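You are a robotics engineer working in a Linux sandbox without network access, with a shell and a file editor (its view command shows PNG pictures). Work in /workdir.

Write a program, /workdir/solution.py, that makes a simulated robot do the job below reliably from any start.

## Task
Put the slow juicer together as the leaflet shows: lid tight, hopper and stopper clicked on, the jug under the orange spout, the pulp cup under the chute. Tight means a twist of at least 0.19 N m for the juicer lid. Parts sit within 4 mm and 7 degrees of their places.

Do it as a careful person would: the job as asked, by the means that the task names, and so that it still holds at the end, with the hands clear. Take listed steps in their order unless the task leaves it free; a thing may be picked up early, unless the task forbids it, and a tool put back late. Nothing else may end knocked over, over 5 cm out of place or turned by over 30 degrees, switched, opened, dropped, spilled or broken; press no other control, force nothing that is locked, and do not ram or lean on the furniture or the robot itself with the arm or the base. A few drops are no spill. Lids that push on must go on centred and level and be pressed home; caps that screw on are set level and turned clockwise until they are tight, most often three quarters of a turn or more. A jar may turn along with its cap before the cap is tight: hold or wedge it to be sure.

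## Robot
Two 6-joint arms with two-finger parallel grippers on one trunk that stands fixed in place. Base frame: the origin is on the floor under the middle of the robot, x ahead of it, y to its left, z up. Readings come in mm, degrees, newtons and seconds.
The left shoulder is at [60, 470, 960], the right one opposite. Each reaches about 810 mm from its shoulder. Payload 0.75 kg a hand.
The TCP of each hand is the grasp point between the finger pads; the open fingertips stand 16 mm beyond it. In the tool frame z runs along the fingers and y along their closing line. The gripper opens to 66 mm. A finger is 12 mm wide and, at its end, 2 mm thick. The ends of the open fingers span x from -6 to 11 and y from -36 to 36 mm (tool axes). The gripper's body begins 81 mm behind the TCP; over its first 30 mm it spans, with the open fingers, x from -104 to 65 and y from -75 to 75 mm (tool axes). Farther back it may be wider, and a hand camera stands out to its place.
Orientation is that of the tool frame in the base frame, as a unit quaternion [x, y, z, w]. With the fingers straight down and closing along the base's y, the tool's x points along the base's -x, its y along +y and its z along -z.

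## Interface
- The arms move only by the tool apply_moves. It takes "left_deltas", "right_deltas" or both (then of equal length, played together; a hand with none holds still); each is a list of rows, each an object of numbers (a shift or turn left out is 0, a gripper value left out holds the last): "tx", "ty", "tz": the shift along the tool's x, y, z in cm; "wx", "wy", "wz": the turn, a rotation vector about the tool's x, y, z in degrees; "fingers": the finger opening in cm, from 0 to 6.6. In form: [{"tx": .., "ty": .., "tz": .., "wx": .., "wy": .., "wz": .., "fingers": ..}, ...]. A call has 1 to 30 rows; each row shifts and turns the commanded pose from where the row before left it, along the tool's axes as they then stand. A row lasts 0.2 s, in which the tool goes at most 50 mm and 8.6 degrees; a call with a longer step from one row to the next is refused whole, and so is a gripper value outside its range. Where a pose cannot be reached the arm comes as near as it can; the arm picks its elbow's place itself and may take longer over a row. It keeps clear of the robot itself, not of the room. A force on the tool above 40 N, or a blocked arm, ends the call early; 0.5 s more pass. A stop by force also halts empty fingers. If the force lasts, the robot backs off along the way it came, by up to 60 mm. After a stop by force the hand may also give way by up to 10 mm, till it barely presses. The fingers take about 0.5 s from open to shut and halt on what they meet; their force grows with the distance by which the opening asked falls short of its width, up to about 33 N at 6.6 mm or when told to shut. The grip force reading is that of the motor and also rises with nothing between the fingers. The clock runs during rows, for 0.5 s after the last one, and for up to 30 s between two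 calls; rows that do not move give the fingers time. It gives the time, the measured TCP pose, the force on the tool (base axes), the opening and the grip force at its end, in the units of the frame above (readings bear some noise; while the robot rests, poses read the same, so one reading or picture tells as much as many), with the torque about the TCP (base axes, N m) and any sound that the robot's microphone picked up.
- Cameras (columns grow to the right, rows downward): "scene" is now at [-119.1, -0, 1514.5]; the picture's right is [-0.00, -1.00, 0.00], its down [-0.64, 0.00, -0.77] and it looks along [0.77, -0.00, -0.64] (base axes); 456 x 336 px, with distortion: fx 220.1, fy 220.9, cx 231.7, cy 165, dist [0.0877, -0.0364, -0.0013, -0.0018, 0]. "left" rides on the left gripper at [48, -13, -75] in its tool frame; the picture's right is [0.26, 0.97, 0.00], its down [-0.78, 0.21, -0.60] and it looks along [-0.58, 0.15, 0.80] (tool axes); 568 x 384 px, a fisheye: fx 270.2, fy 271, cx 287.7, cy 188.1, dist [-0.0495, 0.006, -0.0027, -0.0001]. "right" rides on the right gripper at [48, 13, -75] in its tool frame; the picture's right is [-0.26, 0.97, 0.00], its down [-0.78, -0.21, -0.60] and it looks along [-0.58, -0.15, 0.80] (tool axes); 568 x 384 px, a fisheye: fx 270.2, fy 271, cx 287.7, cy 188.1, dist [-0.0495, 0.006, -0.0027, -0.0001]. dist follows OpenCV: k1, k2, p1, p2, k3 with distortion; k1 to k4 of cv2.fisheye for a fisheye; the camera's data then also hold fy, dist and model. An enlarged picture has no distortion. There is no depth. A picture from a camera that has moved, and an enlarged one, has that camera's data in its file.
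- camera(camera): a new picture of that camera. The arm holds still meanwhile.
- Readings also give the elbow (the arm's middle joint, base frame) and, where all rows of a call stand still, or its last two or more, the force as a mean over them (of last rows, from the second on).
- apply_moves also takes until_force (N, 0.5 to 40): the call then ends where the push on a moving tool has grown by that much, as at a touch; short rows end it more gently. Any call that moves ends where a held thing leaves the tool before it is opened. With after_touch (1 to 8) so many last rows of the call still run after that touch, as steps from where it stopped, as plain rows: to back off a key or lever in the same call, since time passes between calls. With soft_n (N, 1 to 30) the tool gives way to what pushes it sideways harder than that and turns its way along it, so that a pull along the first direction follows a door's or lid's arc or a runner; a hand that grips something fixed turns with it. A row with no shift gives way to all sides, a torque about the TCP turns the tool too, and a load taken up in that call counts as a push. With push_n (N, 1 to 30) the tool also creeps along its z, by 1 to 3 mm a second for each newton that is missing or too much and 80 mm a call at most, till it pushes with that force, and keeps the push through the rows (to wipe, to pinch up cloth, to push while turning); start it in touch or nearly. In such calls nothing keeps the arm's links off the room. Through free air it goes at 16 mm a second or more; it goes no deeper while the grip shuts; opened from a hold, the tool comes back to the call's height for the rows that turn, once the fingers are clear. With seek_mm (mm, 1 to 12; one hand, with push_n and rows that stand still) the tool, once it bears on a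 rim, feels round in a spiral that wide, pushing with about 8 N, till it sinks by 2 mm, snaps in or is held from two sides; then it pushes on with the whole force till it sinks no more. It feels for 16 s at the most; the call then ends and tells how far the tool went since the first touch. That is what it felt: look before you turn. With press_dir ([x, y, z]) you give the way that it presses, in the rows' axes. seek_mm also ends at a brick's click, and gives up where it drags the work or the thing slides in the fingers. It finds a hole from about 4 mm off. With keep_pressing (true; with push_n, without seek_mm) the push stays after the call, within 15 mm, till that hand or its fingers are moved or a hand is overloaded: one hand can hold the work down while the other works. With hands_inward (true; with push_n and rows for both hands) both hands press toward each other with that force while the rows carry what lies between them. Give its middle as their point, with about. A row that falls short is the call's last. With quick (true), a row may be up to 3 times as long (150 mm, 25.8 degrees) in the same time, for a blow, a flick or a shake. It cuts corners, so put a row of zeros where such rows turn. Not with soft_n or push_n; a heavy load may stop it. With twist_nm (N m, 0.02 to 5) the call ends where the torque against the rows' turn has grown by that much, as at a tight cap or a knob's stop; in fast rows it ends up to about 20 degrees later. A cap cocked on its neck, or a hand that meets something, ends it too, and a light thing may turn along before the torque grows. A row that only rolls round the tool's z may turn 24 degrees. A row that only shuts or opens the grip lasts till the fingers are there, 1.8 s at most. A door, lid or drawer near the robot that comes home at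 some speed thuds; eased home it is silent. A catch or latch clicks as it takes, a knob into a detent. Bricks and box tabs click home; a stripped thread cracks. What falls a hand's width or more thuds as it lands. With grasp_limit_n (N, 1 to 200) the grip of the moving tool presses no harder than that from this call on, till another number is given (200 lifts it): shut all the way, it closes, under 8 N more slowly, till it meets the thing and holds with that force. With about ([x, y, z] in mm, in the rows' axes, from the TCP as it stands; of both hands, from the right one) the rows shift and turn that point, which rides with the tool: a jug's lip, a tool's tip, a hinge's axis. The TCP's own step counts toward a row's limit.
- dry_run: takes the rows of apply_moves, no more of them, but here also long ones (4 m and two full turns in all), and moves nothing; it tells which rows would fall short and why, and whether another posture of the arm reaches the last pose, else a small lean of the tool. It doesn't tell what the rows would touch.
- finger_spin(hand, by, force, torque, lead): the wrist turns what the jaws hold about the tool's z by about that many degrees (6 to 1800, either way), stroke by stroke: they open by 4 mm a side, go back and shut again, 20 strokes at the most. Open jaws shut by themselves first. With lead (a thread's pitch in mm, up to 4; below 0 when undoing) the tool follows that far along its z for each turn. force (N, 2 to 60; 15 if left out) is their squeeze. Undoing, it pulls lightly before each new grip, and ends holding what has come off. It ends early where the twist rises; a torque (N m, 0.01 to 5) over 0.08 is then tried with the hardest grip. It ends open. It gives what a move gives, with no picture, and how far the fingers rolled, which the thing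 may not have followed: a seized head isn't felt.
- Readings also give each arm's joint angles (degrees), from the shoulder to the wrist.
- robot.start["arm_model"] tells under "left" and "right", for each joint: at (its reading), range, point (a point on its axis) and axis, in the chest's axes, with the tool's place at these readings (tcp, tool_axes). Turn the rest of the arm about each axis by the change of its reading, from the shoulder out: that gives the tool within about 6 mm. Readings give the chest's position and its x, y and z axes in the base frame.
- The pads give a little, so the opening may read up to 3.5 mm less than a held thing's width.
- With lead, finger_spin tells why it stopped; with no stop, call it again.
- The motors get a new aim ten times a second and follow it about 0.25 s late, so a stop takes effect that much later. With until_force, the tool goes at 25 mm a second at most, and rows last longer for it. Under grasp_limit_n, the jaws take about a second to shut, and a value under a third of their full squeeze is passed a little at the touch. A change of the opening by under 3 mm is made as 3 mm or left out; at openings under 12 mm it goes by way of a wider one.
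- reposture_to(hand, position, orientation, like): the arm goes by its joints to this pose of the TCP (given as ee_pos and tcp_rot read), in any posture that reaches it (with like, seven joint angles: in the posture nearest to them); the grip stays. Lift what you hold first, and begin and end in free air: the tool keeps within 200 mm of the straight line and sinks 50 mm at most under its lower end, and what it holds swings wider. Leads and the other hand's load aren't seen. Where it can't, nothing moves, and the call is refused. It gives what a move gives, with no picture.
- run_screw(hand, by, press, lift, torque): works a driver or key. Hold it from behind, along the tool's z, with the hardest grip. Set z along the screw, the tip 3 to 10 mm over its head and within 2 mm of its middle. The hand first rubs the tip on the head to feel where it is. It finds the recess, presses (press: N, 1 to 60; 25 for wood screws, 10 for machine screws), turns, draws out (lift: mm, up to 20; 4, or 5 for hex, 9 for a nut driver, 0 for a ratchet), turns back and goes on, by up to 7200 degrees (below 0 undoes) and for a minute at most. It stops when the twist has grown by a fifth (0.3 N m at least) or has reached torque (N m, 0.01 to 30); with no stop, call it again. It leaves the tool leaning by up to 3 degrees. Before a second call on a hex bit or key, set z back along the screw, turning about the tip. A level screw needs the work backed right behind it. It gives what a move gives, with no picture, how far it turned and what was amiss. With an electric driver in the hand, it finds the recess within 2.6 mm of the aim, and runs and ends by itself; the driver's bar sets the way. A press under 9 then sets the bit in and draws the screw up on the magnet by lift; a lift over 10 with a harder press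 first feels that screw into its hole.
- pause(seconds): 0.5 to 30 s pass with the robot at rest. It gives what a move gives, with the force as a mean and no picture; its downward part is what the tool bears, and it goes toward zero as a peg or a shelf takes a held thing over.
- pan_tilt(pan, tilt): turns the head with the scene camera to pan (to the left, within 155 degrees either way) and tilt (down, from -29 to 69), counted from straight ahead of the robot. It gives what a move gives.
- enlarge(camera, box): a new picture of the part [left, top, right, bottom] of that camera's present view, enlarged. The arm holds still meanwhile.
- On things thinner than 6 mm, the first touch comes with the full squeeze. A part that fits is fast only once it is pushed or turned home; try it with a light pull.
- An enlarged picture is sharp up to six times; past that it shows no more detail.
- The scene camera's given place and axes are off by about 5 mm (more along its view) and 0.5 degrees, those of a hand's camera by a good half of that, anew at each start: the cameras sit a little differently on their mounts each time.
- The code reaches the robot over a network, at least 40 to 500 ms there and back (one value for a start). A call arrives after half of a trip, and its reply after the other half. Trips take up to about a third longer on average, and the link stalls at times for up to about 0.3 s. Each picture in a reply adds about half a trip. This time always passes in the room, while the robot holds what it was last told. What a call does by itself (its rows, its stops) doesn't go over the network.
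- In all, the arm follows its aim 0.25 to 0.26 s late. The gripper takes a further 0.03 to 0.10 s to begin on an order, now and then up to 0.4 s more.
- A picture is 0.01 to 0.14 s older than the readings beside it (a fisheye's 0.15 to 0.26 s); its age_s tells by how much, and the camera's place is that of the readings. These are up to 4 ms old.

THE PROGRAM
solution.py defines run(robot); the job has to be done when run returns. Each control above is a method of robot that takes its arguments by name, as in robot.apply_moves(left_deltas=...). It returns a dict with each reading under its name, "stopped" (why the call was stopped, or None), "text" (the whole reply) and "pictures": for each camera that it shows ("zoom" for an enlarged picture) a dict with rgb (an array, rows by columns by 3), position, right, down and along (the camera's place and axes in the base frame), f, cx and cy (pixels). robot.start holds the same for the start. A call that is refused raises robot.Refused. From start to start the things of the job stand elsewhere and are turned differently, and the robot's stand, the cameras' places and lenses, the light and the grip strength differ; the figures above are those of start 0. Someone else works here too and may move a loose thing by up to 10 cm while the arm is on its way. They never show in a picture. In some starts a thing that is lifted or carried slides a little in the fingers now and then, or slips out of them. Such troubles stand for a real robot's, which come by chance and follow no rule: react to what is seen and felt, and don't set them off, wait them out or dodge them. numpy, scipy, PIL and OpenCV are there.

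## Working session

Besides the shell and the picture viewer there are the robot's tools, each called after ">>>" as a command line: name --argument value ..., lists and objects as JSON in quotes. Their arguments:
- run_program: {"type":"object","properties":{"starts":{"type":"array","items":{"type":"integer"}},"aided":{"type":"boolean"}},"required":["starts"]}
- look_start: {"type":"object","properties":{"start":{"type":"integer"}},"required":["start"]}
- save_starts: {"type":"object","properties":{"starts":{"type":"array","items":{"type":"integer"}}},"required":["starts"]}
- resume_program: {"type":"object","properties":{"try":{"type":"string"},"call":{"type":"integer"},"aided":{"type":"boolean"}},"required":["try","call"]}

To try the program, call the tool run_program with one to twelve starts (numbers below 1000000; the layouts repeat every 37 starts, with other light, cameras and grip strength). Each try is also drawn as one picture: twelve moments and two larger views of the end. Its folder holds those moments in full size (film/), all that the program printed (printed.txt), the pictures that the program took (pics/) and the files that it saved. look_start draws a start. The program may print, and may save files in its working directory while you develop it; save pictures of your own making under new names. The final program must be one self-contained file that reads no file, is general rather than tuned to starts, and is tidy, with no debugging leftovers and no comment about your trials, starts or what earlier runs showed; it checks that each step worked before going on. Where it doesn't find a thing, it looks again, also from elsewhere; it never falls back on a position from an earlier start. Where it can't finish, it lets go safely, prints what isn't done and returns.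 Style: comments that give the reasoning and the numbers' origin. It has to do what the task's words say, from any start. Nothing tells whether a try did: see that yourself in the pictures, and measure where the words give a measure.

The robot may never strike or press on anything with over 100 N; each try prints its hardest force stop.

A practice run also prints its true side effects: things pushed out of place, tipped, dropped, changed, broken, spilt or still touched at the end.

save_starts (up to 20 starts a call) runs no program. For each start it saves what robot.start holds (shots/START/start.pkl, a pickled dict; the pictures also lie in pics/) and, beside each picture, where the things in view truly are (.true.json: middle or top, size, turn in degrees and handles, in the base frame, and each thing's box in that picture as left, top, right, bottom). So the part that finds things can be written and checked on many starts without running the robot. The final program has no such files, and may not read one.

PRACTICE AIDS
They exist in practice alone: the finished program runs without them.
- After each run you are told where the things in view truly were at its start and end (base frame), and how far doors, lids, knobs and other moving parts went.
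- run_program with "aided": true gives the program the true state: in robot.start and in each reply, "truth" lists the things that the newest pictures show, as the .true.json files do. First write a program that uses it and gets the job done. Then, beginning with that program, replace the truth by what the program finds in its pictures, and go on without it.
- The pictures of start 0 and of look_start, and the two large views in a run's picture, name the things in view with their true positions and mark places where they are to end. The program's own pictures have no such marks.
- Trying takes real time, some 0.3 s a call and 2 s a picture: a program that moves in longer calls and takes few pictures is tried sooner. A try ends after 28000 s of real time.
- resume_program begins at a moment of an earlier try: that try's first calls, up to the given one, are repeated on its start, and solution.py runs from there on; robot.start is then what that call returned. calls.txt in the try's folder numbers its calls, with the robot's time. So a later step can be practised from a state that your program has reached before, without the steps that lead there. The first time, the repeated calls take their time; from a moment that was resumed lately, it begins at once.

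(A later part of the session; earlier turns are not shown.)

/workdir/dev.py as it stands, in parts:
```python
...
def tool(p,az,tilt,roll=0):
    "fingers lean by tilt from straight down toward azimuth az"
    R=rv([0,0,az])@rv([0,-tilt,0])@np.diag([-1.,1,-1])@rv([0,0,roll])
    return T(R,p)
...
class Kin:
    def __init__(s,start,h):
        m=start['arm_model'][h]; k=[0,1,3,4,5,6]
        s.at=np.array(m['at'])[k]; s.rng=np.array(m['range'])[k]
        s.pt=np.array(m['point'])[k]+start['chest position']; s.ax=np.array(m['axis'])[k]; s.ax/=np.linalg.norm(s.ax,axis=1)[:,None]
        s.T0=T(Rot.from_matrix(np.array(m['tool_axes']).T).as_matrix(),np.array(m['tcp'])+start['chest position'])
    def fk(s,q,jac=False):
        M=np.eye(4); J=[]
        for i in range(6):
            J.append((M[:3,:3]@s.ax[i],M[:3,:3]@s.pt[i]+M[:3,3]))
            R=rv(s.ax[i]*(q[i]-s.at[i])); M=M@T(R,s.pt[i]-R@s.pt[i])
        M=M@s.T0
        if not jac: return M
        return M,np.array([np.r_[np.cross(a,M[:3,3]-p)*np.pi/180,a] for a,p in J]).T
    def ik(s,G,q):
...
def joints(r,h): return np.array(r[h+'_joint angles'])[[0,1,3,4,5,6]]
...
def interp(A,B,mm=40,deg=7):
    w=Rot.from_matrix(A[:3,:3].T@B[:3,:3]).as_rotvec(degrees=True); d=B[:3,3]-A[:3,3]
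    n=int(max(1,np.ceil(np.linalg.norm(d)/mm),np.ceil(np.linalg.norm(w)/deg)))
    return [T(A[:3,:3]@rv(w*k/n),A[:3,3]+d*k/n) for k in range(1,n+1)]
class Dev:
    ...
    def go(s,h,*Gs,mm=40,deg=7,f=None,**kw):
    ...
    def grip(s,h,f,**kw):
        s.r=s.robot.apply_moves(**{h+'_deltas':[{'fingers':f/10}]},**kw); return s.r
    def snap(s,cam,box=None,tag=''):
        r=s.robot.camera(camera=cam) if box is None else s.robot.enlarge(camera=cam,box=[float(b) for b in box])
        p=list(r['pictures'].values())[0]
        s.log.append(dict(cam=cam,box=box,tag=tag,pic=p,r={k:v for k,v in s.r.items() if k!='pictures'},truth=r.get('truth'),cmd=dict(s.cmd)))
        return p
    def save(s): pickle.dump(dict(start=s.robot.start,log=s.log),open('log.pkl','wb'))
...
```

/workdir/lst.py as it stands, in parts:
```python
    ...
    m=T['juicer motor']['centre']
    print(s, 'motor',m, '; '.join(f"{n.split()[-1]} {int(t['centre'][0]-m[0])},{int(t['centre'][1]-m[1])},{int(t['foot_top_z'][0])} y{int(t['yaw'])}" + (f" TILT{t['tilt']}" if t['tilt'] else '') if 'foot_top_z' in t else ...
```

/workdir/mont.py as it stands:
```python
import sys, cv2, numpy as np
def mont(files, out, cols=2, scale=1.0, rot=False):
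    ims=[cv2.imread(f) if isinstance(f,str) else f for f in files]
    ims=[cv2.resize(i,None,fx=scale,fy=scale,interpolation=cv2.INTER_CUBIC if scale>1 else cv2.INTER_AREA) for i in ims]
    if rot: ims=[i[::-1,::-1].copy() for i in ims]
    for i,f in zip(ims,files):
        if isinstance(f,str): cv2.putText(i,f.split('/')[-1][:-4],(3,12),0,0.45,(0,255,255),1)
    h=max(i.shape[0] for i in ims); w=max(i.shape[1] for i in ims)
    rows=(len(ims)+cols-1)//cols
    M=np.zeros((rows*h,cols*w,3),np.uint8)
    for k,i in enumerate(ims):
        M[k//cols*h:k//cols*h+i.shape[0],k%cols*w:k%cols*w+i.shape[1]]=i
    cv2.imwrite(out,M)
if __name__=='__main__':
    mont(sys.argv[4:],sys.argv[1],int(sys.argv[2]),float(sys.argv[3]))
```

View /workdir/tmp/a.png

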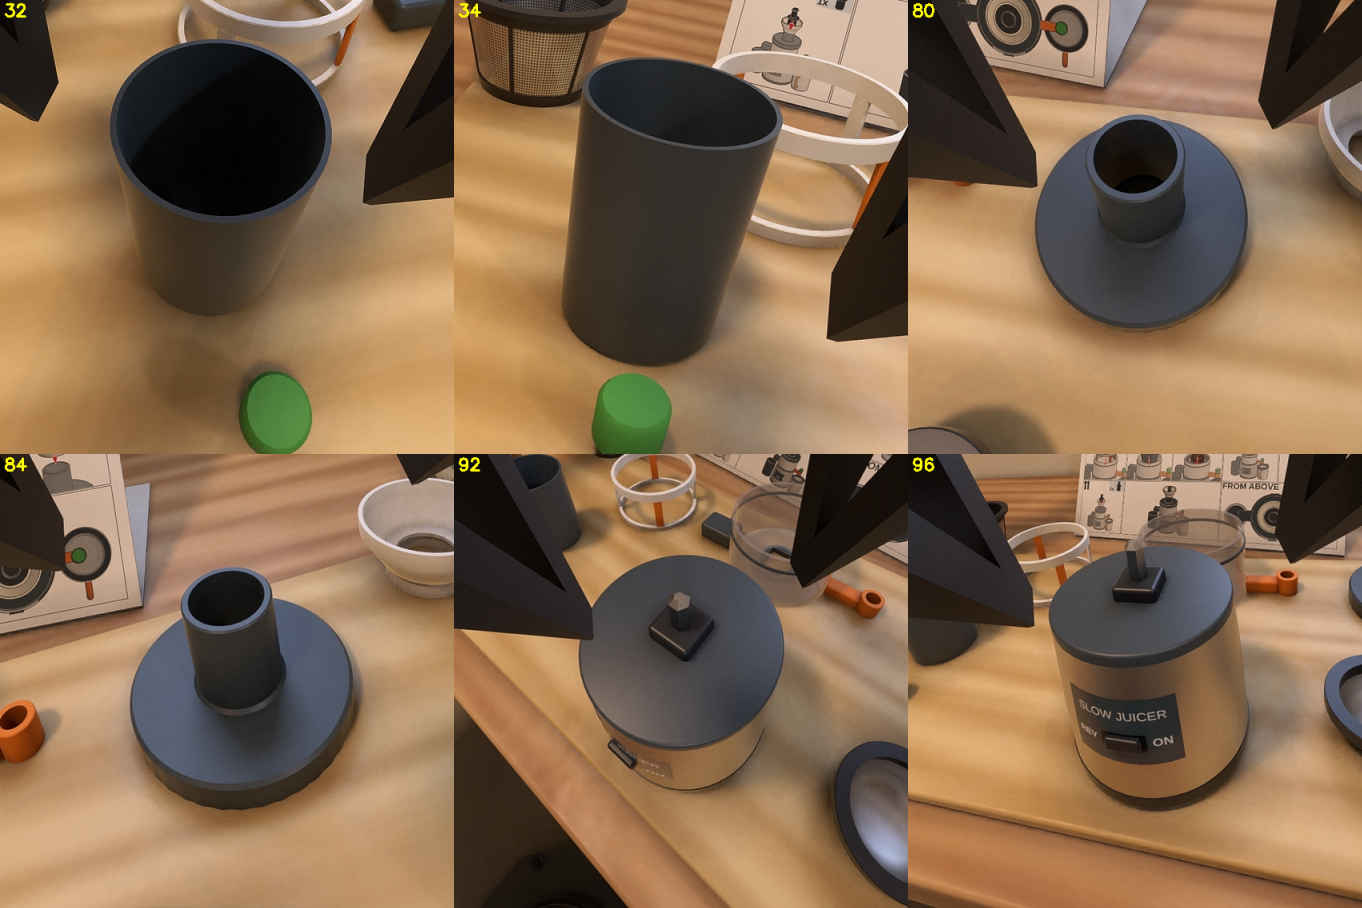

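```bash
cd /workdir; mkdir -p src; cat > src/a_geo.py <<'EOF'
import itertools

import cv2
import numpy as np
from scipy.spatial import ConvexHull
from scipy.spatial.transform import Rotation

# ----------------------------------------------------------------------------
# Poses: 4 x 4 matrices, mm and degrees
# ----------------------------------------------------------------------------

UP = np.array([0.0, 0.0, 1.0])


def pose(R=np.eye(3), p=(0, 0, 0)):
    M = np.eye(4)
    M[:3, :3], M[:3, 3] = R, p
    return M


def inv(M):
    return pose(M[:3, :3].T, -M[:3, :3].T @ M[:3, 3])


def rot(v):
    """Rotation matrix of a rotation vector."""
    v = np.radians(v)
    return cv2.Rodrigues(v)[0]


def rotvec(R):
    return Rotation.from_matrix(R).as_rotvec(degrees=True)


def spin(angle):
    return pose(rot([0, 0, angle]))


def apply(M, P):
    return np.asarray(P, float) @ M[:3, :3].T + M[:3, 3]


def shifted(M, d):
    return pose(M[:3, :3], M[:3, 3] + d)


def nudged(M, twist):
    """M shifted by twist[:3] and turned about its own origin by twist[3:] (base axes)."""
    return pose(rot(twist[3:]) @ M[:3, :3], M[:3, 3] + twist[:3])


def gap(A, B):
    """The twist that takes A to B."""
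    return np.r_[B[:3, 3] - A[:3, 3], rotvec(B[:3, :3] @ A[:3, :3].T)]


def norm(v):
    return np.sqrt(np.sum(np.square(v), axis=-1))


def unit(v):
    return v / np.maximum(norm(v), 1e-9)[..., None]


def lean(M):
    """Angle between a part's axis and the vertical."""
    return np.degrees(np.arccos(np.clip(M[2, 2], -1, 1)))


def yaw(M):
    return np.degrees(np.arctan2(M[1, 0] - M[0, 1], M[0, 0] + M[1, 1]))


def wrap(angle, period=360):
    return (angle + period / 2) % period - period / 2


# ----------------------------------------------------------------------------
# Solids. Each tells the distance of points from it (for clearance and for what
# hides what) and the edges that an eye sees of it: points, the direction
# across the edge, and whether the edge is an outline or a crease.
# ----------------------------------------------------------------------------

def spaced(a, b, step):
    n = max(1, int(round(np.linalg.norm(b - a) / step)))
    return a + (b - a) * ((np.arange(n) + 0.5) / n)[:, None]


class Lathe:
    """A turned solid. The (r, z) profile runs counter-clockwise; a third value marks a crease that shows."""

    CELL, PAD = 0.5, 12

    def __init__(self, profile, at=(0, 0, 0), clear=False):
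        self.rz = np.array([p[:2] for p in profile], float)
        self.creased = np.array([len(p) > 2 for p in profile])
        self.at, self.clear = np.array(at, float), clear
        d = np.roll(self.rz, -1, 0) - self.rz
        self.normal = unit(d[:, ::-1] * [1, -1])
        before = np.roll(d, 1, 0)
        self.convex = before[:, 0] * d[:, 1] - before[:, 1] * d[:, 0] > 0
        self.low, self.high = np.array([0, self.rz[:, 1].min() - self.PAD]), self.rz.max(0) + self.PAD
        grid = np.stack(np.meshgrid(*[np.arange(a, b + 1, self.CELL) for a, b in zip(self.low, self.high)],
                                    indexing="ij"), -1)
        far, inside = np.full(grid.shape[:2], 1e9), np.zeros(grid.shape[:2], bool)
        for a, e in zip(self.rz, d):
            q = grid - a
            if a[0] > 0 or e[0] != 0:
                far = np.minimum(far, norm(q - np.clip(q @ e / (e @ e), 0, 1)[..., None] * e))
            if e[1] != 0:
                t = (q[..., 1] + 1e-6) / e[1]
                inside ^= (t >= 0) & (t < 1) & (q[..., 0] < t * e[0])
        self.table = np.where(inside, -far, far)
        r = self.rz[:, 0].max()
        self.box = self.at + np.array([[-r, -r, self.rz[:, 1].min()], [r, r, self.rz[:, 1].max()]])

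    def dist(self, P):
        P = P - self.at
        r, z = np.hypot(P[..., 0], P[..., 1]), P[..., 2]
        rc, zc = np.minimum(r, self.high[0]), np.clip(z, self.low[1], self.high[1])
        i, j = (rc / self.CELL + 0.5).astype(int), ((zc - self.low[1]) / self.CELL + 0.5).astype(int)
        return self.table[i, j] + np.hypot(r - rc, z - zc)

    def skin(self, step):
        rings = [ring(r, z, step)[0] for a, b in zip(self.rz, np.roll(self.rz, -1, 0))
                 for r, z in np.vstack([a, spaced(a, b, step)[1:]]) if r > 0]
        return np.vstack(rings) + self.at

    def edges(self, eye, step):
        eye, out = eye - self.at, []
        for i, (r, z) in enumerate(self.rz):
            na, nb = self.normal[i - 1], self.normal[i]
            if r > 0 and (self.convex[i] or self.creased[i]):
                X, radial = ring(r, z, step)
                view = eye - X
                flat = np.sum(view * radial, 1)
                fa, fb = na[0] * flat + na[1] * view[:, 2] > 0, nb[0] * flat + nb[1] * view[:, 2] > 0
                outline = (fa != fb) & self.convex[i]
                keep = outline | (self.creased[i] & (fa & fb | self.clear))
                N = unit(np.cross(np.cross(UP, radial), view))
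                N *= np.sign(np.sum(N * ((na + nb)[0] * radial + (na + nb)[1] * UP), 1))[:, None]
                out.append((X[keep], N[keep], outline[keep]))
            if nb[0] > 0.05:
                cos = (nb[0] * r - nb[1] * (eye[2] - z)) / (nb[0] * np.hypot(*eye[:2]) + 1e-9)
                if abs(cos) < 1:
                    rz = spaced(self.rz[i], self.rz[(i + 1) % len(self.rz)], step)
                    for a in np.arctan2(eye[1], eye[0]) + np.arccos(cos) * np.array([-1, 1]):
                        axes = np.array([[np.cos(a), np.sin(a), 0], UP])
                        out.append((rz @ axes, np.tile(nb @ axes, (len(rz), 1)), np.ones(len(rz), bool)))
        X, N, outline = map(np.concatenate, zip(*out))
        return X + self.at, N, outline


def ring(r, z, step):
    a = np.linspace(0, 2 * np.pi, max(8, int(2 * np.pi * r / step)), endpoint=False)
    radial = np.c_[np.cos(a), np.sin(a), 0 * a]
    return radial * r + z * UP, radial


class Hull:
    """A convex solid round some corners, grown by a rounding radius."""

    clear = False

    def __init__(self, corners, radius=0.0, creases=False):
        self.corners, self.radius, self.creases = np.array(corners, float), radius, creases
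        hull = ConvexHull(self.corners)
        self.planes = np.unique(hull.equations.round(6), axis=0)
        self.lines = [(self.corners[np.intersect1d(hull.simplices[f], hull.simplices[g])],
                       hull.equations[f, :3], hull.equations[g, :3])
                      for f in range(len(hull.simplices)) for g in hull.neighbors[f]
                      if f < g and hull.equations[f, :3] @ hull.equations[g, :3] < 0.9999]
        self.box = np.array([self.corners.min(0) - radius, self.corners.max(0) + radius])

    def dist(self, P):
        return (P @ self.planes[:, :3].T + self.planes[:, 3]).max(-1) - self.radius

    def skin(self, step):
        return np.vstack([np.vstack([ends, spaced(*ends, step)]) + self.radius * unit(na + nb)
                          for ends, na, nb in self.lines])

    def edges(self, eye, step):
        out = []
        for (a, b), na, nb in self.lines:
            facing = int(na @ (eye - a) > 0) + int(nb @ (eye - a) > 0)
            if facing == 1 or (facing == 2 and self.creases):
                X = spaced(a, b, step)
                N = unit(np.cross(b - a, eye - a))
                N = N * np.sign(N @ (na + nb))
                out.append((X + self.radius * (N if facing == 1 else unit(na + nb)), np.tile(N, (len(X), 1)),
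                            np.full(len(X), facing == 1)))
        return tuple(map(np.concatenate, zip(*out))) if out else (np.zeros((0, 3)), np.zeros((0, 3)), np.zeros(0, bool))


def block(xs, ys, zs, radius=0.0, creases=False):
    return Hull(list(itertools.product(*[(a + radius, b - radius) for a, b in (xs, ys, zs)])), radius, creases)


class Wire:
    """A round rod along a path."""

    clear = False

    def __init__(self, path, radius):
        self.path, self.radius = np.array(path, float), radius
        self.box = np.array([self.path.min(0) - radius, self.path.max(0) + radius])

    def dist(self, P):
        d = 1e9
        for a, b in zip(self.path, self.path[1:]):
            q, e = P - a, b - a
            d = np.minimum(d, norm(q - np.clip(q @ e / (e @ e), 0, 1)[..., None] * e))
        return d - self.radius

    def skin(self, step):
        middle = np.vstack([spaced(a, b, step) for a, b in zip(self.path, self.path[1:])])
        return np.vstack([middle + self.radius * d for d in np.vstack([np.eye(3), -np.eye(3)])])

    def edges(self, eye, step):
        out = []
        for a, b in zip(self.path, self.path[1:]):
            X = spaced(a, b, step)
            N = np.tile(unit(np.cross(b - a, eye - a)), (len(X), 1))
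            out += [(X + s * self.radius * N, s * N, np.ones(len(X), bool)) for s in (-1, 1)]
        return tuple(map(np.concatenate, zip(*out)))


class Shape:
    """A rigid thing made of solids."""

    def __init__(self, *solids):
        self.solids = solids
        boxes = np.vstack([s.box for s in solids])
        self.box = np.array([boxes.min(0), boxes.max(0)])
        self.middle, self.reach = self.box.mean(0), norm(self.box[1] - self.box[0]) / 2

    def dist(self, P):
        return np.min([s.dist(P) for s in self.solids], 0)

    def skin(self, step):
        return np.vstack([s.skin(step) for s in self.solids])

    def edges(self, eye, step):
        found = [s.edges(eye, step) for s in self.solids]
        which = np.concatenate([np.full(len(f[0]), k) for k, f in enumerate(found)])
        return (*map(np.concatenate, zip(*found)), which)

    def hides(self, P, eye, grow=-0.4):
        """Which points lie behind this shape (grown by so many mm), seen from the eye."""
        hidden = np.zeros(len(P), bool)
        ray = eye - P
        length = norm(ray)
        ray = ray / length[:, None] + 1e-12
        for solid in self.solids:
            if solid.clear:
                continue
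            t = (solid.box[:, None] + max(grow, 0) * np.array([-1, 1])[:, None, None] - P) / ray
            t0, t1 = np.maximum(t.min(0).max(1), 0), np.minimum(t.max(0).min(1), length)
            k = np.nonzero((t0 < t1) & ~hidden)[0]
            if len(k) == 0:
                continue
            if isinstance(solid, Hull):
                rate = ray[k] @ solid.planes[:, :3].T
                cut = (solid.radius + grow - solid.planes[:, 3] - P[k] @ solid.planes[:, :3].T) / rate
                hidden[k] = (np.maximum(np.where(rate < 0, cut, 0).max(1), t0[k])
                             < np.minimum(np.where(rate > 0, cut, 1e9).min(1), t1[k]))
                continue
            t = t0[k]
            while len(k):  # step along the rays by the free distance, 1.5 mm at least
                d = solid.dist(P[k] + t[:, None] * ray[k]) - grow
                hidden[k[d < 0]] = True
                t = t + np.maximum(d, 1.5)
                go_on = (d >= 0) & (t < t1[k])
                k, t = k[go_on], t[go_on]
        return hidden


# ----------------------------------------------------------------------------
# Pictures
# ----------------------------------------------------------------------------

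class View:
    """A picture with its lens and its camera's pose."""

    def __init__(self, picture):
        self.lens = picture
        axes = np.array([picture["right"], picture["down"], picture["along"]]).T
        self.pose = pose(Rotation.from_matrix(axes).as_matrix(), picture["position"])
        rgb = cv2.GaussianBlur(np.asarray(picture["rgb"], np.float32), (0, 0), 0.8)
        self.size = np.array(rgb.shape[1::-1])
        # Logarithms make an edge equally strong in any light; the offset keeps the grain of dark pixels small.
        r, g, b = np.log(rgb + 25).transpose(2, 0, 1)
        self.tones = np.dstack([(r + g + b) / 3, 1.5 * (b - r), 2.5 * (g - (r + b) / 2)])

    def project(self, P):
        x, y, z = apply(inv(self.pose), P).T
        lens = self.lens
        if lens.get("model") == "fisheye":
            r = np.hypot(x, y)
            angle = np.arctan2(r, z)
            scale = angle * np.polyval([*lens["dist"][::-1], 1], angle ** 2) / np.maximum(r, 1e-9)
            x, y = x * scale, y * scale
        else:
            z = np.maximum(z, 1e-3)
            x, y = x / z, y / z
            if "dist" in lens:
                k1, k2, p1, p2, k3 = lens["dist"]
                r2 = np.minimum(x * x + y * y, 2.5)
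                scale = np.polyval([k3, k2, k1, 1], r2)
                x, y = (x * scale + 2 * p1 * x * y + p2 * (r2 + 2 * x * x),
                        y * scale + 2 * p2 * x * y + p1 * (r2 + 2 * y * y))
        return np.stack([lens["f"] * x + lens["cx"], lens.get("fy", lens["f"]) * y + lens["cy"]], -1)

    def shows(self, uv, margin=3):
        inside = np.all((uv > margin) & (uv < self.size - 1 - margin), -1)
        if self.lens.get("model") == "fisheye":  # the lens's round image ends about 280 px from its middle
            inside &= norm(uv - [self.lens["cx"], self.lens["cy"]]) < 272 - margin
        return inside

    def sample(self, uv, image=None):
        flat = uv.reshape(-1, uv.shape[-2], 2).astype(np.float32)
        out = cv2.remap(self.tones if image is None else image, flat, None, cv2.INTER_LINEAR,
                        borderMode=cv2.BORDER_REPLICATE)
        return out.reshape(*uv.shape[:-1], -1)

    def across(self, X, N):
        """Pixels of edge points, the unit direction across the edge, and pixels per mm along it."""
        uv = self.project(X)
        g = (self.project(X + 0.2 * N) - uv) / 0.2
        return uv, unit(g), norm(g)

    def strength(self, uv, d, reach):
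        """How strong an edge lies at each half pixel within reach across the given ones."""
        s = np.arange(-reach - 1, reach + 1.25, 0.5)
        line = uv[:, None] + s[:, None] * d[:, None]
        side = 1.5 * (d[:, ::-1] * [1, -1])[:, None]
        a, b, c = self.sample(line - side), self.sample(line), self.sample(line + side)
        mean = (a + b + c) / 3
        slope = (mean[:, 2:] - mean[:, :-2])
        # What changes along the edge is texture or an edge that crosses this one.
        return s[1:-1], np.maximum(norm(slope) - 0.6 * norm(c - a)[:, 1:-1] / 3, 0), slope
EOF
cat > models0.py <<'EOF'
from src.a_geo import *
C=1
def build(P):
    L=lambda k,**kw: Lathe(P[k],**kw)
    return dict(
    motor=Shape(L('motor'),block((-15,15),(-15,15),(118,132),2.5),L('shaft')),
    cup=Shape(L('cup')),
    jug=Shape(L('jug',clear=True),Wire(P['handle'],5)),
    sieve=Shape(L('sieve')),
    bowl=Shape(L('bowl',clear=True),L('band'),block((-16,16),(60,104),(2,26),2.5),block((-8,8),(-96,-60),(2,18),2),L('nozzle',at=(0,-105,0))),
    stopper=Shape(L('stopper')),
    cage=Shape(L('cage1'),L('cage2')),
    strainer=Shape(L('flange'),L('foot'),L('mesh',clear=True)),
    auger=Shape(L('auger')),
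    lid=Shape(L('lid')),
    hopper=Shape(L('hopper')),
    pusher=Shape(L('pusher')),
    board=Shape(block((-170,170),(-400,400),(0,12),1.5)),
    )
P0=dict(
 motor=[(0,0),(66,0),(68,2),(68,8,C),(62,115,C),(62,118),(60,120),(0,120)],
 shaft=[(0,130),(5.6,130),(5.6,158),(4,162,C),(0,162)],
 cup=[(0,0),(31,0),(32,1),(36,100,C),(33.5,100,C),(30,3),(0,3)],
 jug=[(0,0),(36,0,C),(40,92,C),(37.5,92,C),(34,3),(0,3)],
 handle=[(-41,0,78),(-58,0,78),(-64,0,75),(-67,0,68),(-66,0,34),(-63,0,27),(-57,0,24),(-39,0,24)],
 sieve=[(0,0),(16,0),(27,8),(34,21),(42.5,21),(42.5,30,C),(32.5,30,C),(32.5,21,C),(26,9),(15,2),(0,2)],
 bowl=[(15,0),(60,0,C),(60,78,C),(57,78,C),(57,6),(15,6)],
 band=[(59,58),(61,58),(61,62),(59,62)],
 nozzle=[(6.5,0),(11,0),(11,22,C),(6.5,22,C)],
 stopper=[(0,0),(4.5,0),(6,2),(6,10),(12,10),(12,26),(10.5,28,C),(0,28)],
 cage1=[(50,53),(55,53),(55,62,C),(50,62,C)],
 cage2=[(50,0),(55,0),(55,5,C),(50,5,C)],
 flange=[(44,58),(47,58),(48,64),(55,64),(55,68),(45,68,C)],
 foot=[(33,0),(36,0),(37,6),(34,6)],
 mesh=[(35,6),(36,6),(46.5,58),(45.5,58)],
 auger=[(0,0),(29,0),(31,20),(27,40),(20,52),(8,60),(8,73),(6.5,75,C),(0,75)],
 lid=[(62,0),(65,0),(65,16),(63.5,18),(24,18),(24,74,C),(20.5,74,C),(20.5,14),(62,14)],
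 hopper=[(25,0),(29,0),(29,13),(34,15),(47,42),(47,50,C),(44,50,C),(44,42),(31,18),(21,17,C),(21,14),(25,14)],
 pusher=[(0,0),(18,0),(19,1),(19,56),(27,56),(27,60,C),(12,60),(12,92),(15,93),(13,101,C),(0,101)],
)
EOF
cat > ovl.py <<'EOF'
from src.a_geo import *
import pickle
HALF=dict(motor=81,cup=50,jug=46,sieve=15,bowl=39,stopper=14,cage=31,strainer=34,auger=37.5,lid=37,hopper=25,pusher=50.5,board=6)
def truepose(t):
    n=t['name'].split()[-1]
    M=pose(rot([0,0,t['yaw']+90]),t['centre'])
    off=dict(jug=(16,0),bowl=(0,6)).get(n,(0,0))
    M=M@pose(p=(*off,0)); M[2,3]=t['foot_top_z'][0]
    return M
def visible(view,name,shapes,poses,steppx=3,others=None):
    M=poses[name]; eye=view.pose[:3,3]; sh=shapes[name]
    e=apply(inv(M),eye)
    c=apply(M,sh.middle)
    d=norm(c-eye); N=unit(np.cross(c-eye,[0.3,0.2,1]))
    k=view.across(c[None],N[None])[2][0]
    step=float(np.clip(steppx/max(k,1e-3),0.7,8))
    X,N,o,w=sh.edges(e,step)
    Xw=apply(M,X); keep=view.shows(view.project(Xw))
    X,N,o,w,Xw=X[keep],N[keep],o[keep],w[keep],Xw[keep]
    if len(X)==0: return Xw,N,o,w,X
    keep=~sh.hides(X+0.3*N*o[:,None],e)
    for m,Mo in poses.items():
        if m!=name and m in shapes:
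            I=inv(Mo); keep&=~shapes[m].hides(apply(I,Xw),apply(I,eye),-0.4 if m=='board' else 1.5)
    return Xw[keep],N[keep]@M[:3,:3].T,o[keep],w[keep],X[keep]
def draw(view,shapes,poses,scale=2,names=None):
    im=cv2.resize(np.ascontiguousarray(view.lens['rgb'][:,:,::-1]),None,fx=scale,fy=scale,interpolation=cv2.INTER_CUBIC)
    for n in names or poses:
        if n not in shapes or n.startswith('_'): continue
        X,N,o,w,_=visible(view,n,shapes,poses)
        if len(X)==0: continue
        for (u,v),oo in zip((view.project(X)+0.5)*scale-0.5,o):
            cv2.circle(im,(int(round(u*16)),int(round(v*16))),14,(0,255,0) if oo else (255,0,255),-1,cv2.LINE_AA,4)
    return im
EOF
python3 - <<'EOF'
from ovl import *; from models0 import *; from mont import mont
import time
D=pickle.load(open('runs/006_start0/log.pkl','rb')); L=D['log']; S=D['start']
poses={t['name'].split()[-1]:truepose(t) for t in S['truth']}
t=time.time(); sh=build(P0); print(time.time()-t)
ims=[draw(View(L[i]['pic']),sh,poses,1.7) for i in (2,3,4,11)]; print(time.time()-t)
mont(ims,'tmp/a.png',2)
EOF
```

```text
0.10704159736633301
0.3337571620941162
```

View /workdir/tmp/a.png

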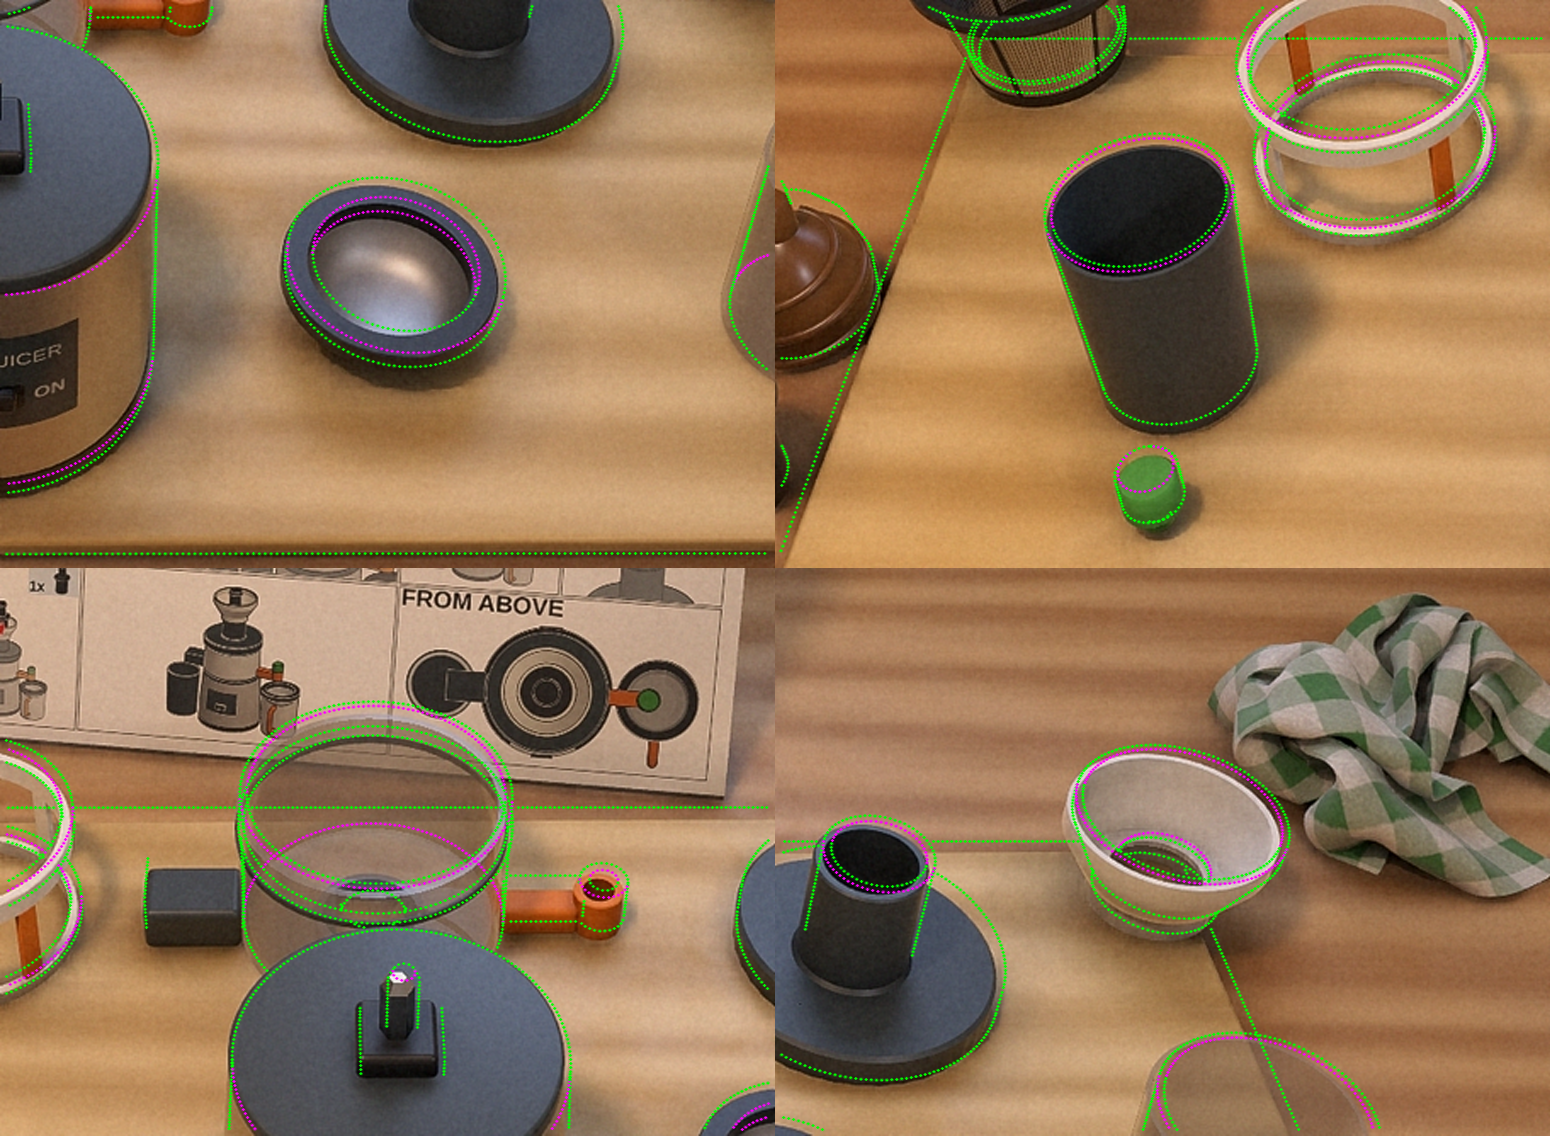

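```bash
cd /workdir; cat >> dev.py <<'EOF'
def gojoint(D,h,K,qs,**kw):
    q0,_=K.ik(D.cmd[h],joints(D.r,h)); P=[]
    for q in qs:
        n=int(np.ceil(np.abs(q-q0).max()/3))+1
        path=[K.fk(q0+(q-q0)*k/n) for k in range(1,n+1)]
        last=P[-1] if P else D.cmd[h]; prev=None
        for G in path:
            if prev is not None and len(interp(last,G,45,8))>1: P.append(prev); last=prev
            prev=G
        P.append(prev); q0=q
    return D.go(h,*P,mm=46,deg=8.2,**kw)
def solve(K,h,G):
    s=1 if h=='left' else -1
    w=G[:3,3]-200*G[:3,2]; a=np.degrees(np.arctan2(w[1]-470*s,w[0]-60))
    az=np.degrees(np.arctan2(-G[0,1],G[1,1]))
    q,e=K.ik(G,[-s*a,15,70,0,60,-s*((a-az+180)%360-180)])
    ok=e<0.05 and np.all(q>K.rng[:,0]+5) and np.all(q<K.rng[:,1]-5) and q[2]>18 and q[4]>12
    return q if ok else None
EOF
cat > solution.py <<'EOF'
import sys; sys.path.insert(0,'/workdir')
from dev import *
def run(robot):
    D=Dev(robot); S=robot.start
    tr={t['name'].split()[-1]:t for t in S['truth']}
    sh={'left':np.array([60,470]),'right':np.array([60,-470])}
    home={'left':tool([250,560,1080],0,0),'right':tool([250,-560,1080],0,0)}
    for h in home: D.go(h,home[h])
    sc=D.snap('scene',tag='scene')
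    for n,t in tr.items():
        if n in('board','towel'): continue
        u,v=project(sc,t['centre'])[0]
        D.snap('scene',[u-38,v-28,u+38,v+28],n)
    rng=np.random.default_rng(1); m=np.array(tr['motor']['centre'])
    for h,names in (('left',['stopper','pusher','auger','cup','strainer','cage','cage','bowl','motor','motor']),('right',['jug','sieve','hopper','lid','bowl','bowl','motor','motor'])):
        K=Kin(S,h)
        for n in names:
            c=np.array(tr[n]['centre']); d=c[:2]-sh[h]; az=np.degrees(np.arctan2(d[1],d[0])); got=0
            for k in range(300):
                tl=rng.uniform(-5,50); da=rng.uniform(-60,60); z=rng.uniform(915,1010); back=rng.uniform(20,80)+tl*2.5
                a=np.radians(az+da); p=np.r_[c[:2]-back*np.array([np.cos(a),np.sin(a)]),z]
                if np.hypot(*(p[:2]-m[:2]))<240 or p[0]<280: p[2]+=75
                if p[0]>m[0]+250 or p[0]<230: continue
                q=solve(K,h,tool(p,az+da,tl))
                if q is None: continue
                q0=joints(D.r,h); ok=True
                for f in np.linspace(0,1,12):
                    G=K.fk(q0+(q-q0)*f); 
                    for pt in ([0,0,16],[65,75,-81],[65,-75,-81],[-104,0,-100]):
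                        X=(G@np.r_[pt,1])[:3]
                        if X[2]<(885 if np.hypot(*(X[:2]-m[:2]))>130 else 950): ok=False
                if not ok: continue
                gojoint(D,h,K,[q])
                pic=D.snap(h,tag=n)
                u,v=project(pic,c)[0]; R=270*np.linalg.norm(tr[n]['size'])/2/np.linalg.norm(c-pic['position'])*0.8+22
                try: D.snap(h,[max(0,u-R),max(0,v-R),min(568,u+R),min(384,v+R)],n)
                except robot.Refused as e: print(e)
                got+=1
                if got==3: break
        G=tool([330,150*(1 if h=='left' else -1),1100],0,0); gojoint(D,h,K,[solve(K,h,G)])
        for f in (66,44,22,0):
            D.grip(h,f); D.snap(h,tag='fing'); D.snap(h,[214,90,364,240],'fing')
        D.grip(h,66)
        if h=='left':
          for az,tl,ro in [(-90,40,0),(-90,40,45),(-90,40,90),(-90,40,-45),(-90,40,-90),(-90,40,135),(-90,40,-135)]:
            G=tool([280,50,1130],az,tl,ro); gojoint(D,h,K,[K.ik(G,np.r_[joints(D.r,h)[:3],0,50,-ro])[0]])
            u,v=project(sc,(D.cmd['left']@[0,0,-35,1])[:3])[0]
            D.snap('scene',[u-50,v-37,u+50,v+37],'grip'); D.snap('scene',[u-140,v-100,u+60,v+47],'grip2');D.snap(h,tag='grip')
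        gojoint(D,h,K,[solve(K,h,home[h])])
    D.save()
EOF
```

```text
(no output)
```

>>> run_program --starts '[1,0]' --aided true

```text
start 1: the program ran to its end; ended at 247 s after 237 calls; force stops 0; side effects: none; picture: runs/007_start1/film.png
truly, at the start (base frame, mm): juice jug middle [420.0, -268.0, 803.0], turned -113.0 degrees; froth sieve middle [424.0, -51.0, 772.0], turned 87.0 degrees; pulp cup middle [391.0, 450.0, 807.0], turned -90.0 degrees; juicer bowl middle [604.0, 119.0, 796.0], turned -90.0 degrees; wiper cage middle [604.0, 315.0, 788.0], turned -90.0 degrees; juicer strainer middle [604.0, 455.0, 791.0], turned -90.0 degrees; juicer auger middle [486.0, 490.0, 794.0], turned 32.0 degrees; juicer pusher middle [402.0, 366.0, 807.0], turned 73.0 degrees; spout stopper middle [376.0, 533.0, 759.0], turned 28.0 degrees; juicer lid middle [604.0, -95.0, 794.0], turned -90.0 degrees; juicer hopper middle [569.0, -258.0, 782.0], turned 144.0 degrees; juicer motor middle [421.0, 120.0, 838.0], turned -90.0 degrees; long bamboo board middle [506.0, 120.0, 751.0], turned -90.0 degrees
truly, at the end (base frame, mm): juice jug middle [420.0, -268.0, 803.0], turned -113.0 degrees; froth sieve middle [424.0, -51.0, 772.0], turned 87.0 degrees; pulp cup middle [391.0, 450.0, 807.0], turned -90.0 degrees; juicer bowl middle [604.0, 119.0, 796.0], turned -90.0 degrees; wiper cage middle [604.0, 315.0, 788.0], turned -90.0 degrees; juicer strainer middle [604.0, 455.0, 791.0], turned -90.0 degrees; juicer auger middle [486.0, 490.0, 794.0], turned 32.0 degrees; juicer pusher middle [402.0, 366.0, 807.0], turned 73.0 degrees; spout stopper middle [376.0, 533.0, 759.0], turned 28.0 degrees; juicer lid middle [604.0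, -95.0, 794.0], turned -90.0 degrees; juicer hopper middle [569.0, -258.0, 782.0], turned 144.0 degrees

start 0: the program ran to its end; ended at 215 s after 237 calls; force stops 0; side effects: none; picture: runs/007_start0/film.png
truly, at the start (base frame, mm): juice jug middle [424.0, -383.0, 803.0], turned -24.0 degrees; froth sieve middle [438.0, -194.0, 772.0], turned 168.0 degrees; pulp cup middle [479.0, 232.0, 807.0], turned 95.0 degrees; juicer bowl middle [604.0, -31.0, 796.0], turned -90.0 degrees; wiper cage middle [604.0, 165.0, 788.0], turned -90.0 degrees; juicer strainer middle [674.0, 332.0, 791.0], turned 53.0 degrees; juicer auger middle [520.0, 403.0, 782.0], turned -9.0 degrees; juicer pusher middle [430.0, 403.0, 795.0], turned 2.0 degrees; spout stopper middle [406.0, 227.0, 771.0], turned -106.0 degrees; juicer lid middle [590.0, -257.0, 794.0], turned -166.0 degrees; juicer hopper middle [642.0, -411.0, 782.0], turned -13.0 degrees; juicer motor middle [421.0, -30.0, 838.0], turned -90.0 degrees; long bamboo board middle [506.0, -30.0, 751.0], turned -90.0 degrees
truly, at the end (base frame, mm): juice jug middle [424.0, -383.0, 803.0], turned -24.0 degrees; froth sieve middle [438.0, -194.0, 772.0], turned 168.0 degrees; pulp cup middle [479.0, 232.0, 807.0], turned 95.0 degrees; juicer bowl middle [604.0, -31.0, 796.0], turned -90.0 degrees; wiper cage middle [604.0, 165.0, 788.0], turned -90.0 degrees; juicer strainer middle [674.0, 332.0, 791.0], turned 53.0 degrees; juicer auger middle [520.0, 403.0, 782.0], turned -9.0 degrees; juicer pusher middle [430.0, 403.0, 795.0], turned 2.0 degrees; spout stopper middle [406.0, 227.0, 771.0], turned -106.0 degrees; juicer lid middle [590.0, -257.0, 794.0], turned -166.0 degrees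; juicer hopper middle [642.0, -411.0, 782.0], turned -13.0 degrees
```

```bash
cd /workdir; ls -l --time-style=full-iso runs/*/log.pkl runs/*/solution.py | tail
```

```text
-rw-r--r-- 1 agent agent       540 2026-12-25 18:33:54.243573442 +0000 runs/001_start0/solution.py
-rw-r--r-- 1 agent agent      1672 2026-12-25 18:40:05.176694541 +0000 runs/004_start1/solution.py
-rw-r--r-- 1 agent agent  17370148 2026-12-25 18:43:31.640934591 +0000 runs/005_start1/log.pkl
-rw-r--r-- 1 agent agent      1074 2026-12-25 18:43:04.474726159 +0000 runs/005_start1/solution.py
-rw-r--r-- 1 agent agent  82755319 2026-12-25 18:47:04.028925053 +0000 runs/006_start0/log.pkl
-rw-r--r-- 1 agent agent      2121 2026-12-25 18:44:46.746962535 +0000 runs/006_start0/solution.py
-rw-r--r-- 1 agent agent 119955763 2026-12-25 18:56:46.840898879 +0000 runs/007_start0/log.pkl
-rw-r--r-- 1 agent agent      2855 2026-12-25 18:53:33.023838009 +0000 runs/007_start0/solution.py
-rw-r--r-- 1 agent agent 119951517 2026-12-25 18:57:05.036898062 +0000 runs/007_start1/log.pkl
-rw-r--r-- 1 agent agent      2855 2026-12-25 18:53:34.933513370 +0000 runs/007_start1/solution.py
```

```bash
cd /workdir; df -h . | tail -1; python3 - <<'EOF'
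import pickle, numpy as np, cv2
from mont import *
L=pickle.load(open('runs/007_start1/log.pkl','rb'))['log']
def sel(f): 
    o=[]
    for i,l in enumerate(L):
        if f(l):
            im=(255*(l['pic']['rgb'][:,:,::-1]/255.)**0.6).astype(np.uint8); cv2.putText(im,str(i),(5,20),0,0.7,(0,255,255),2); o.append(im)
    return o
mont(sel(lambda l:l['tag']=='fing' and l['box'] is None and l['cam']=='left'),'tmp/a.png',2,1.4)
mont(sel(lambda l:l['tag']=='grip' and l['cam']=='scene')[:6],'tmp/b.png',3,1.3)
EOF
```

```text
/dev/vda        252G  1.9G   80G   3% /
```

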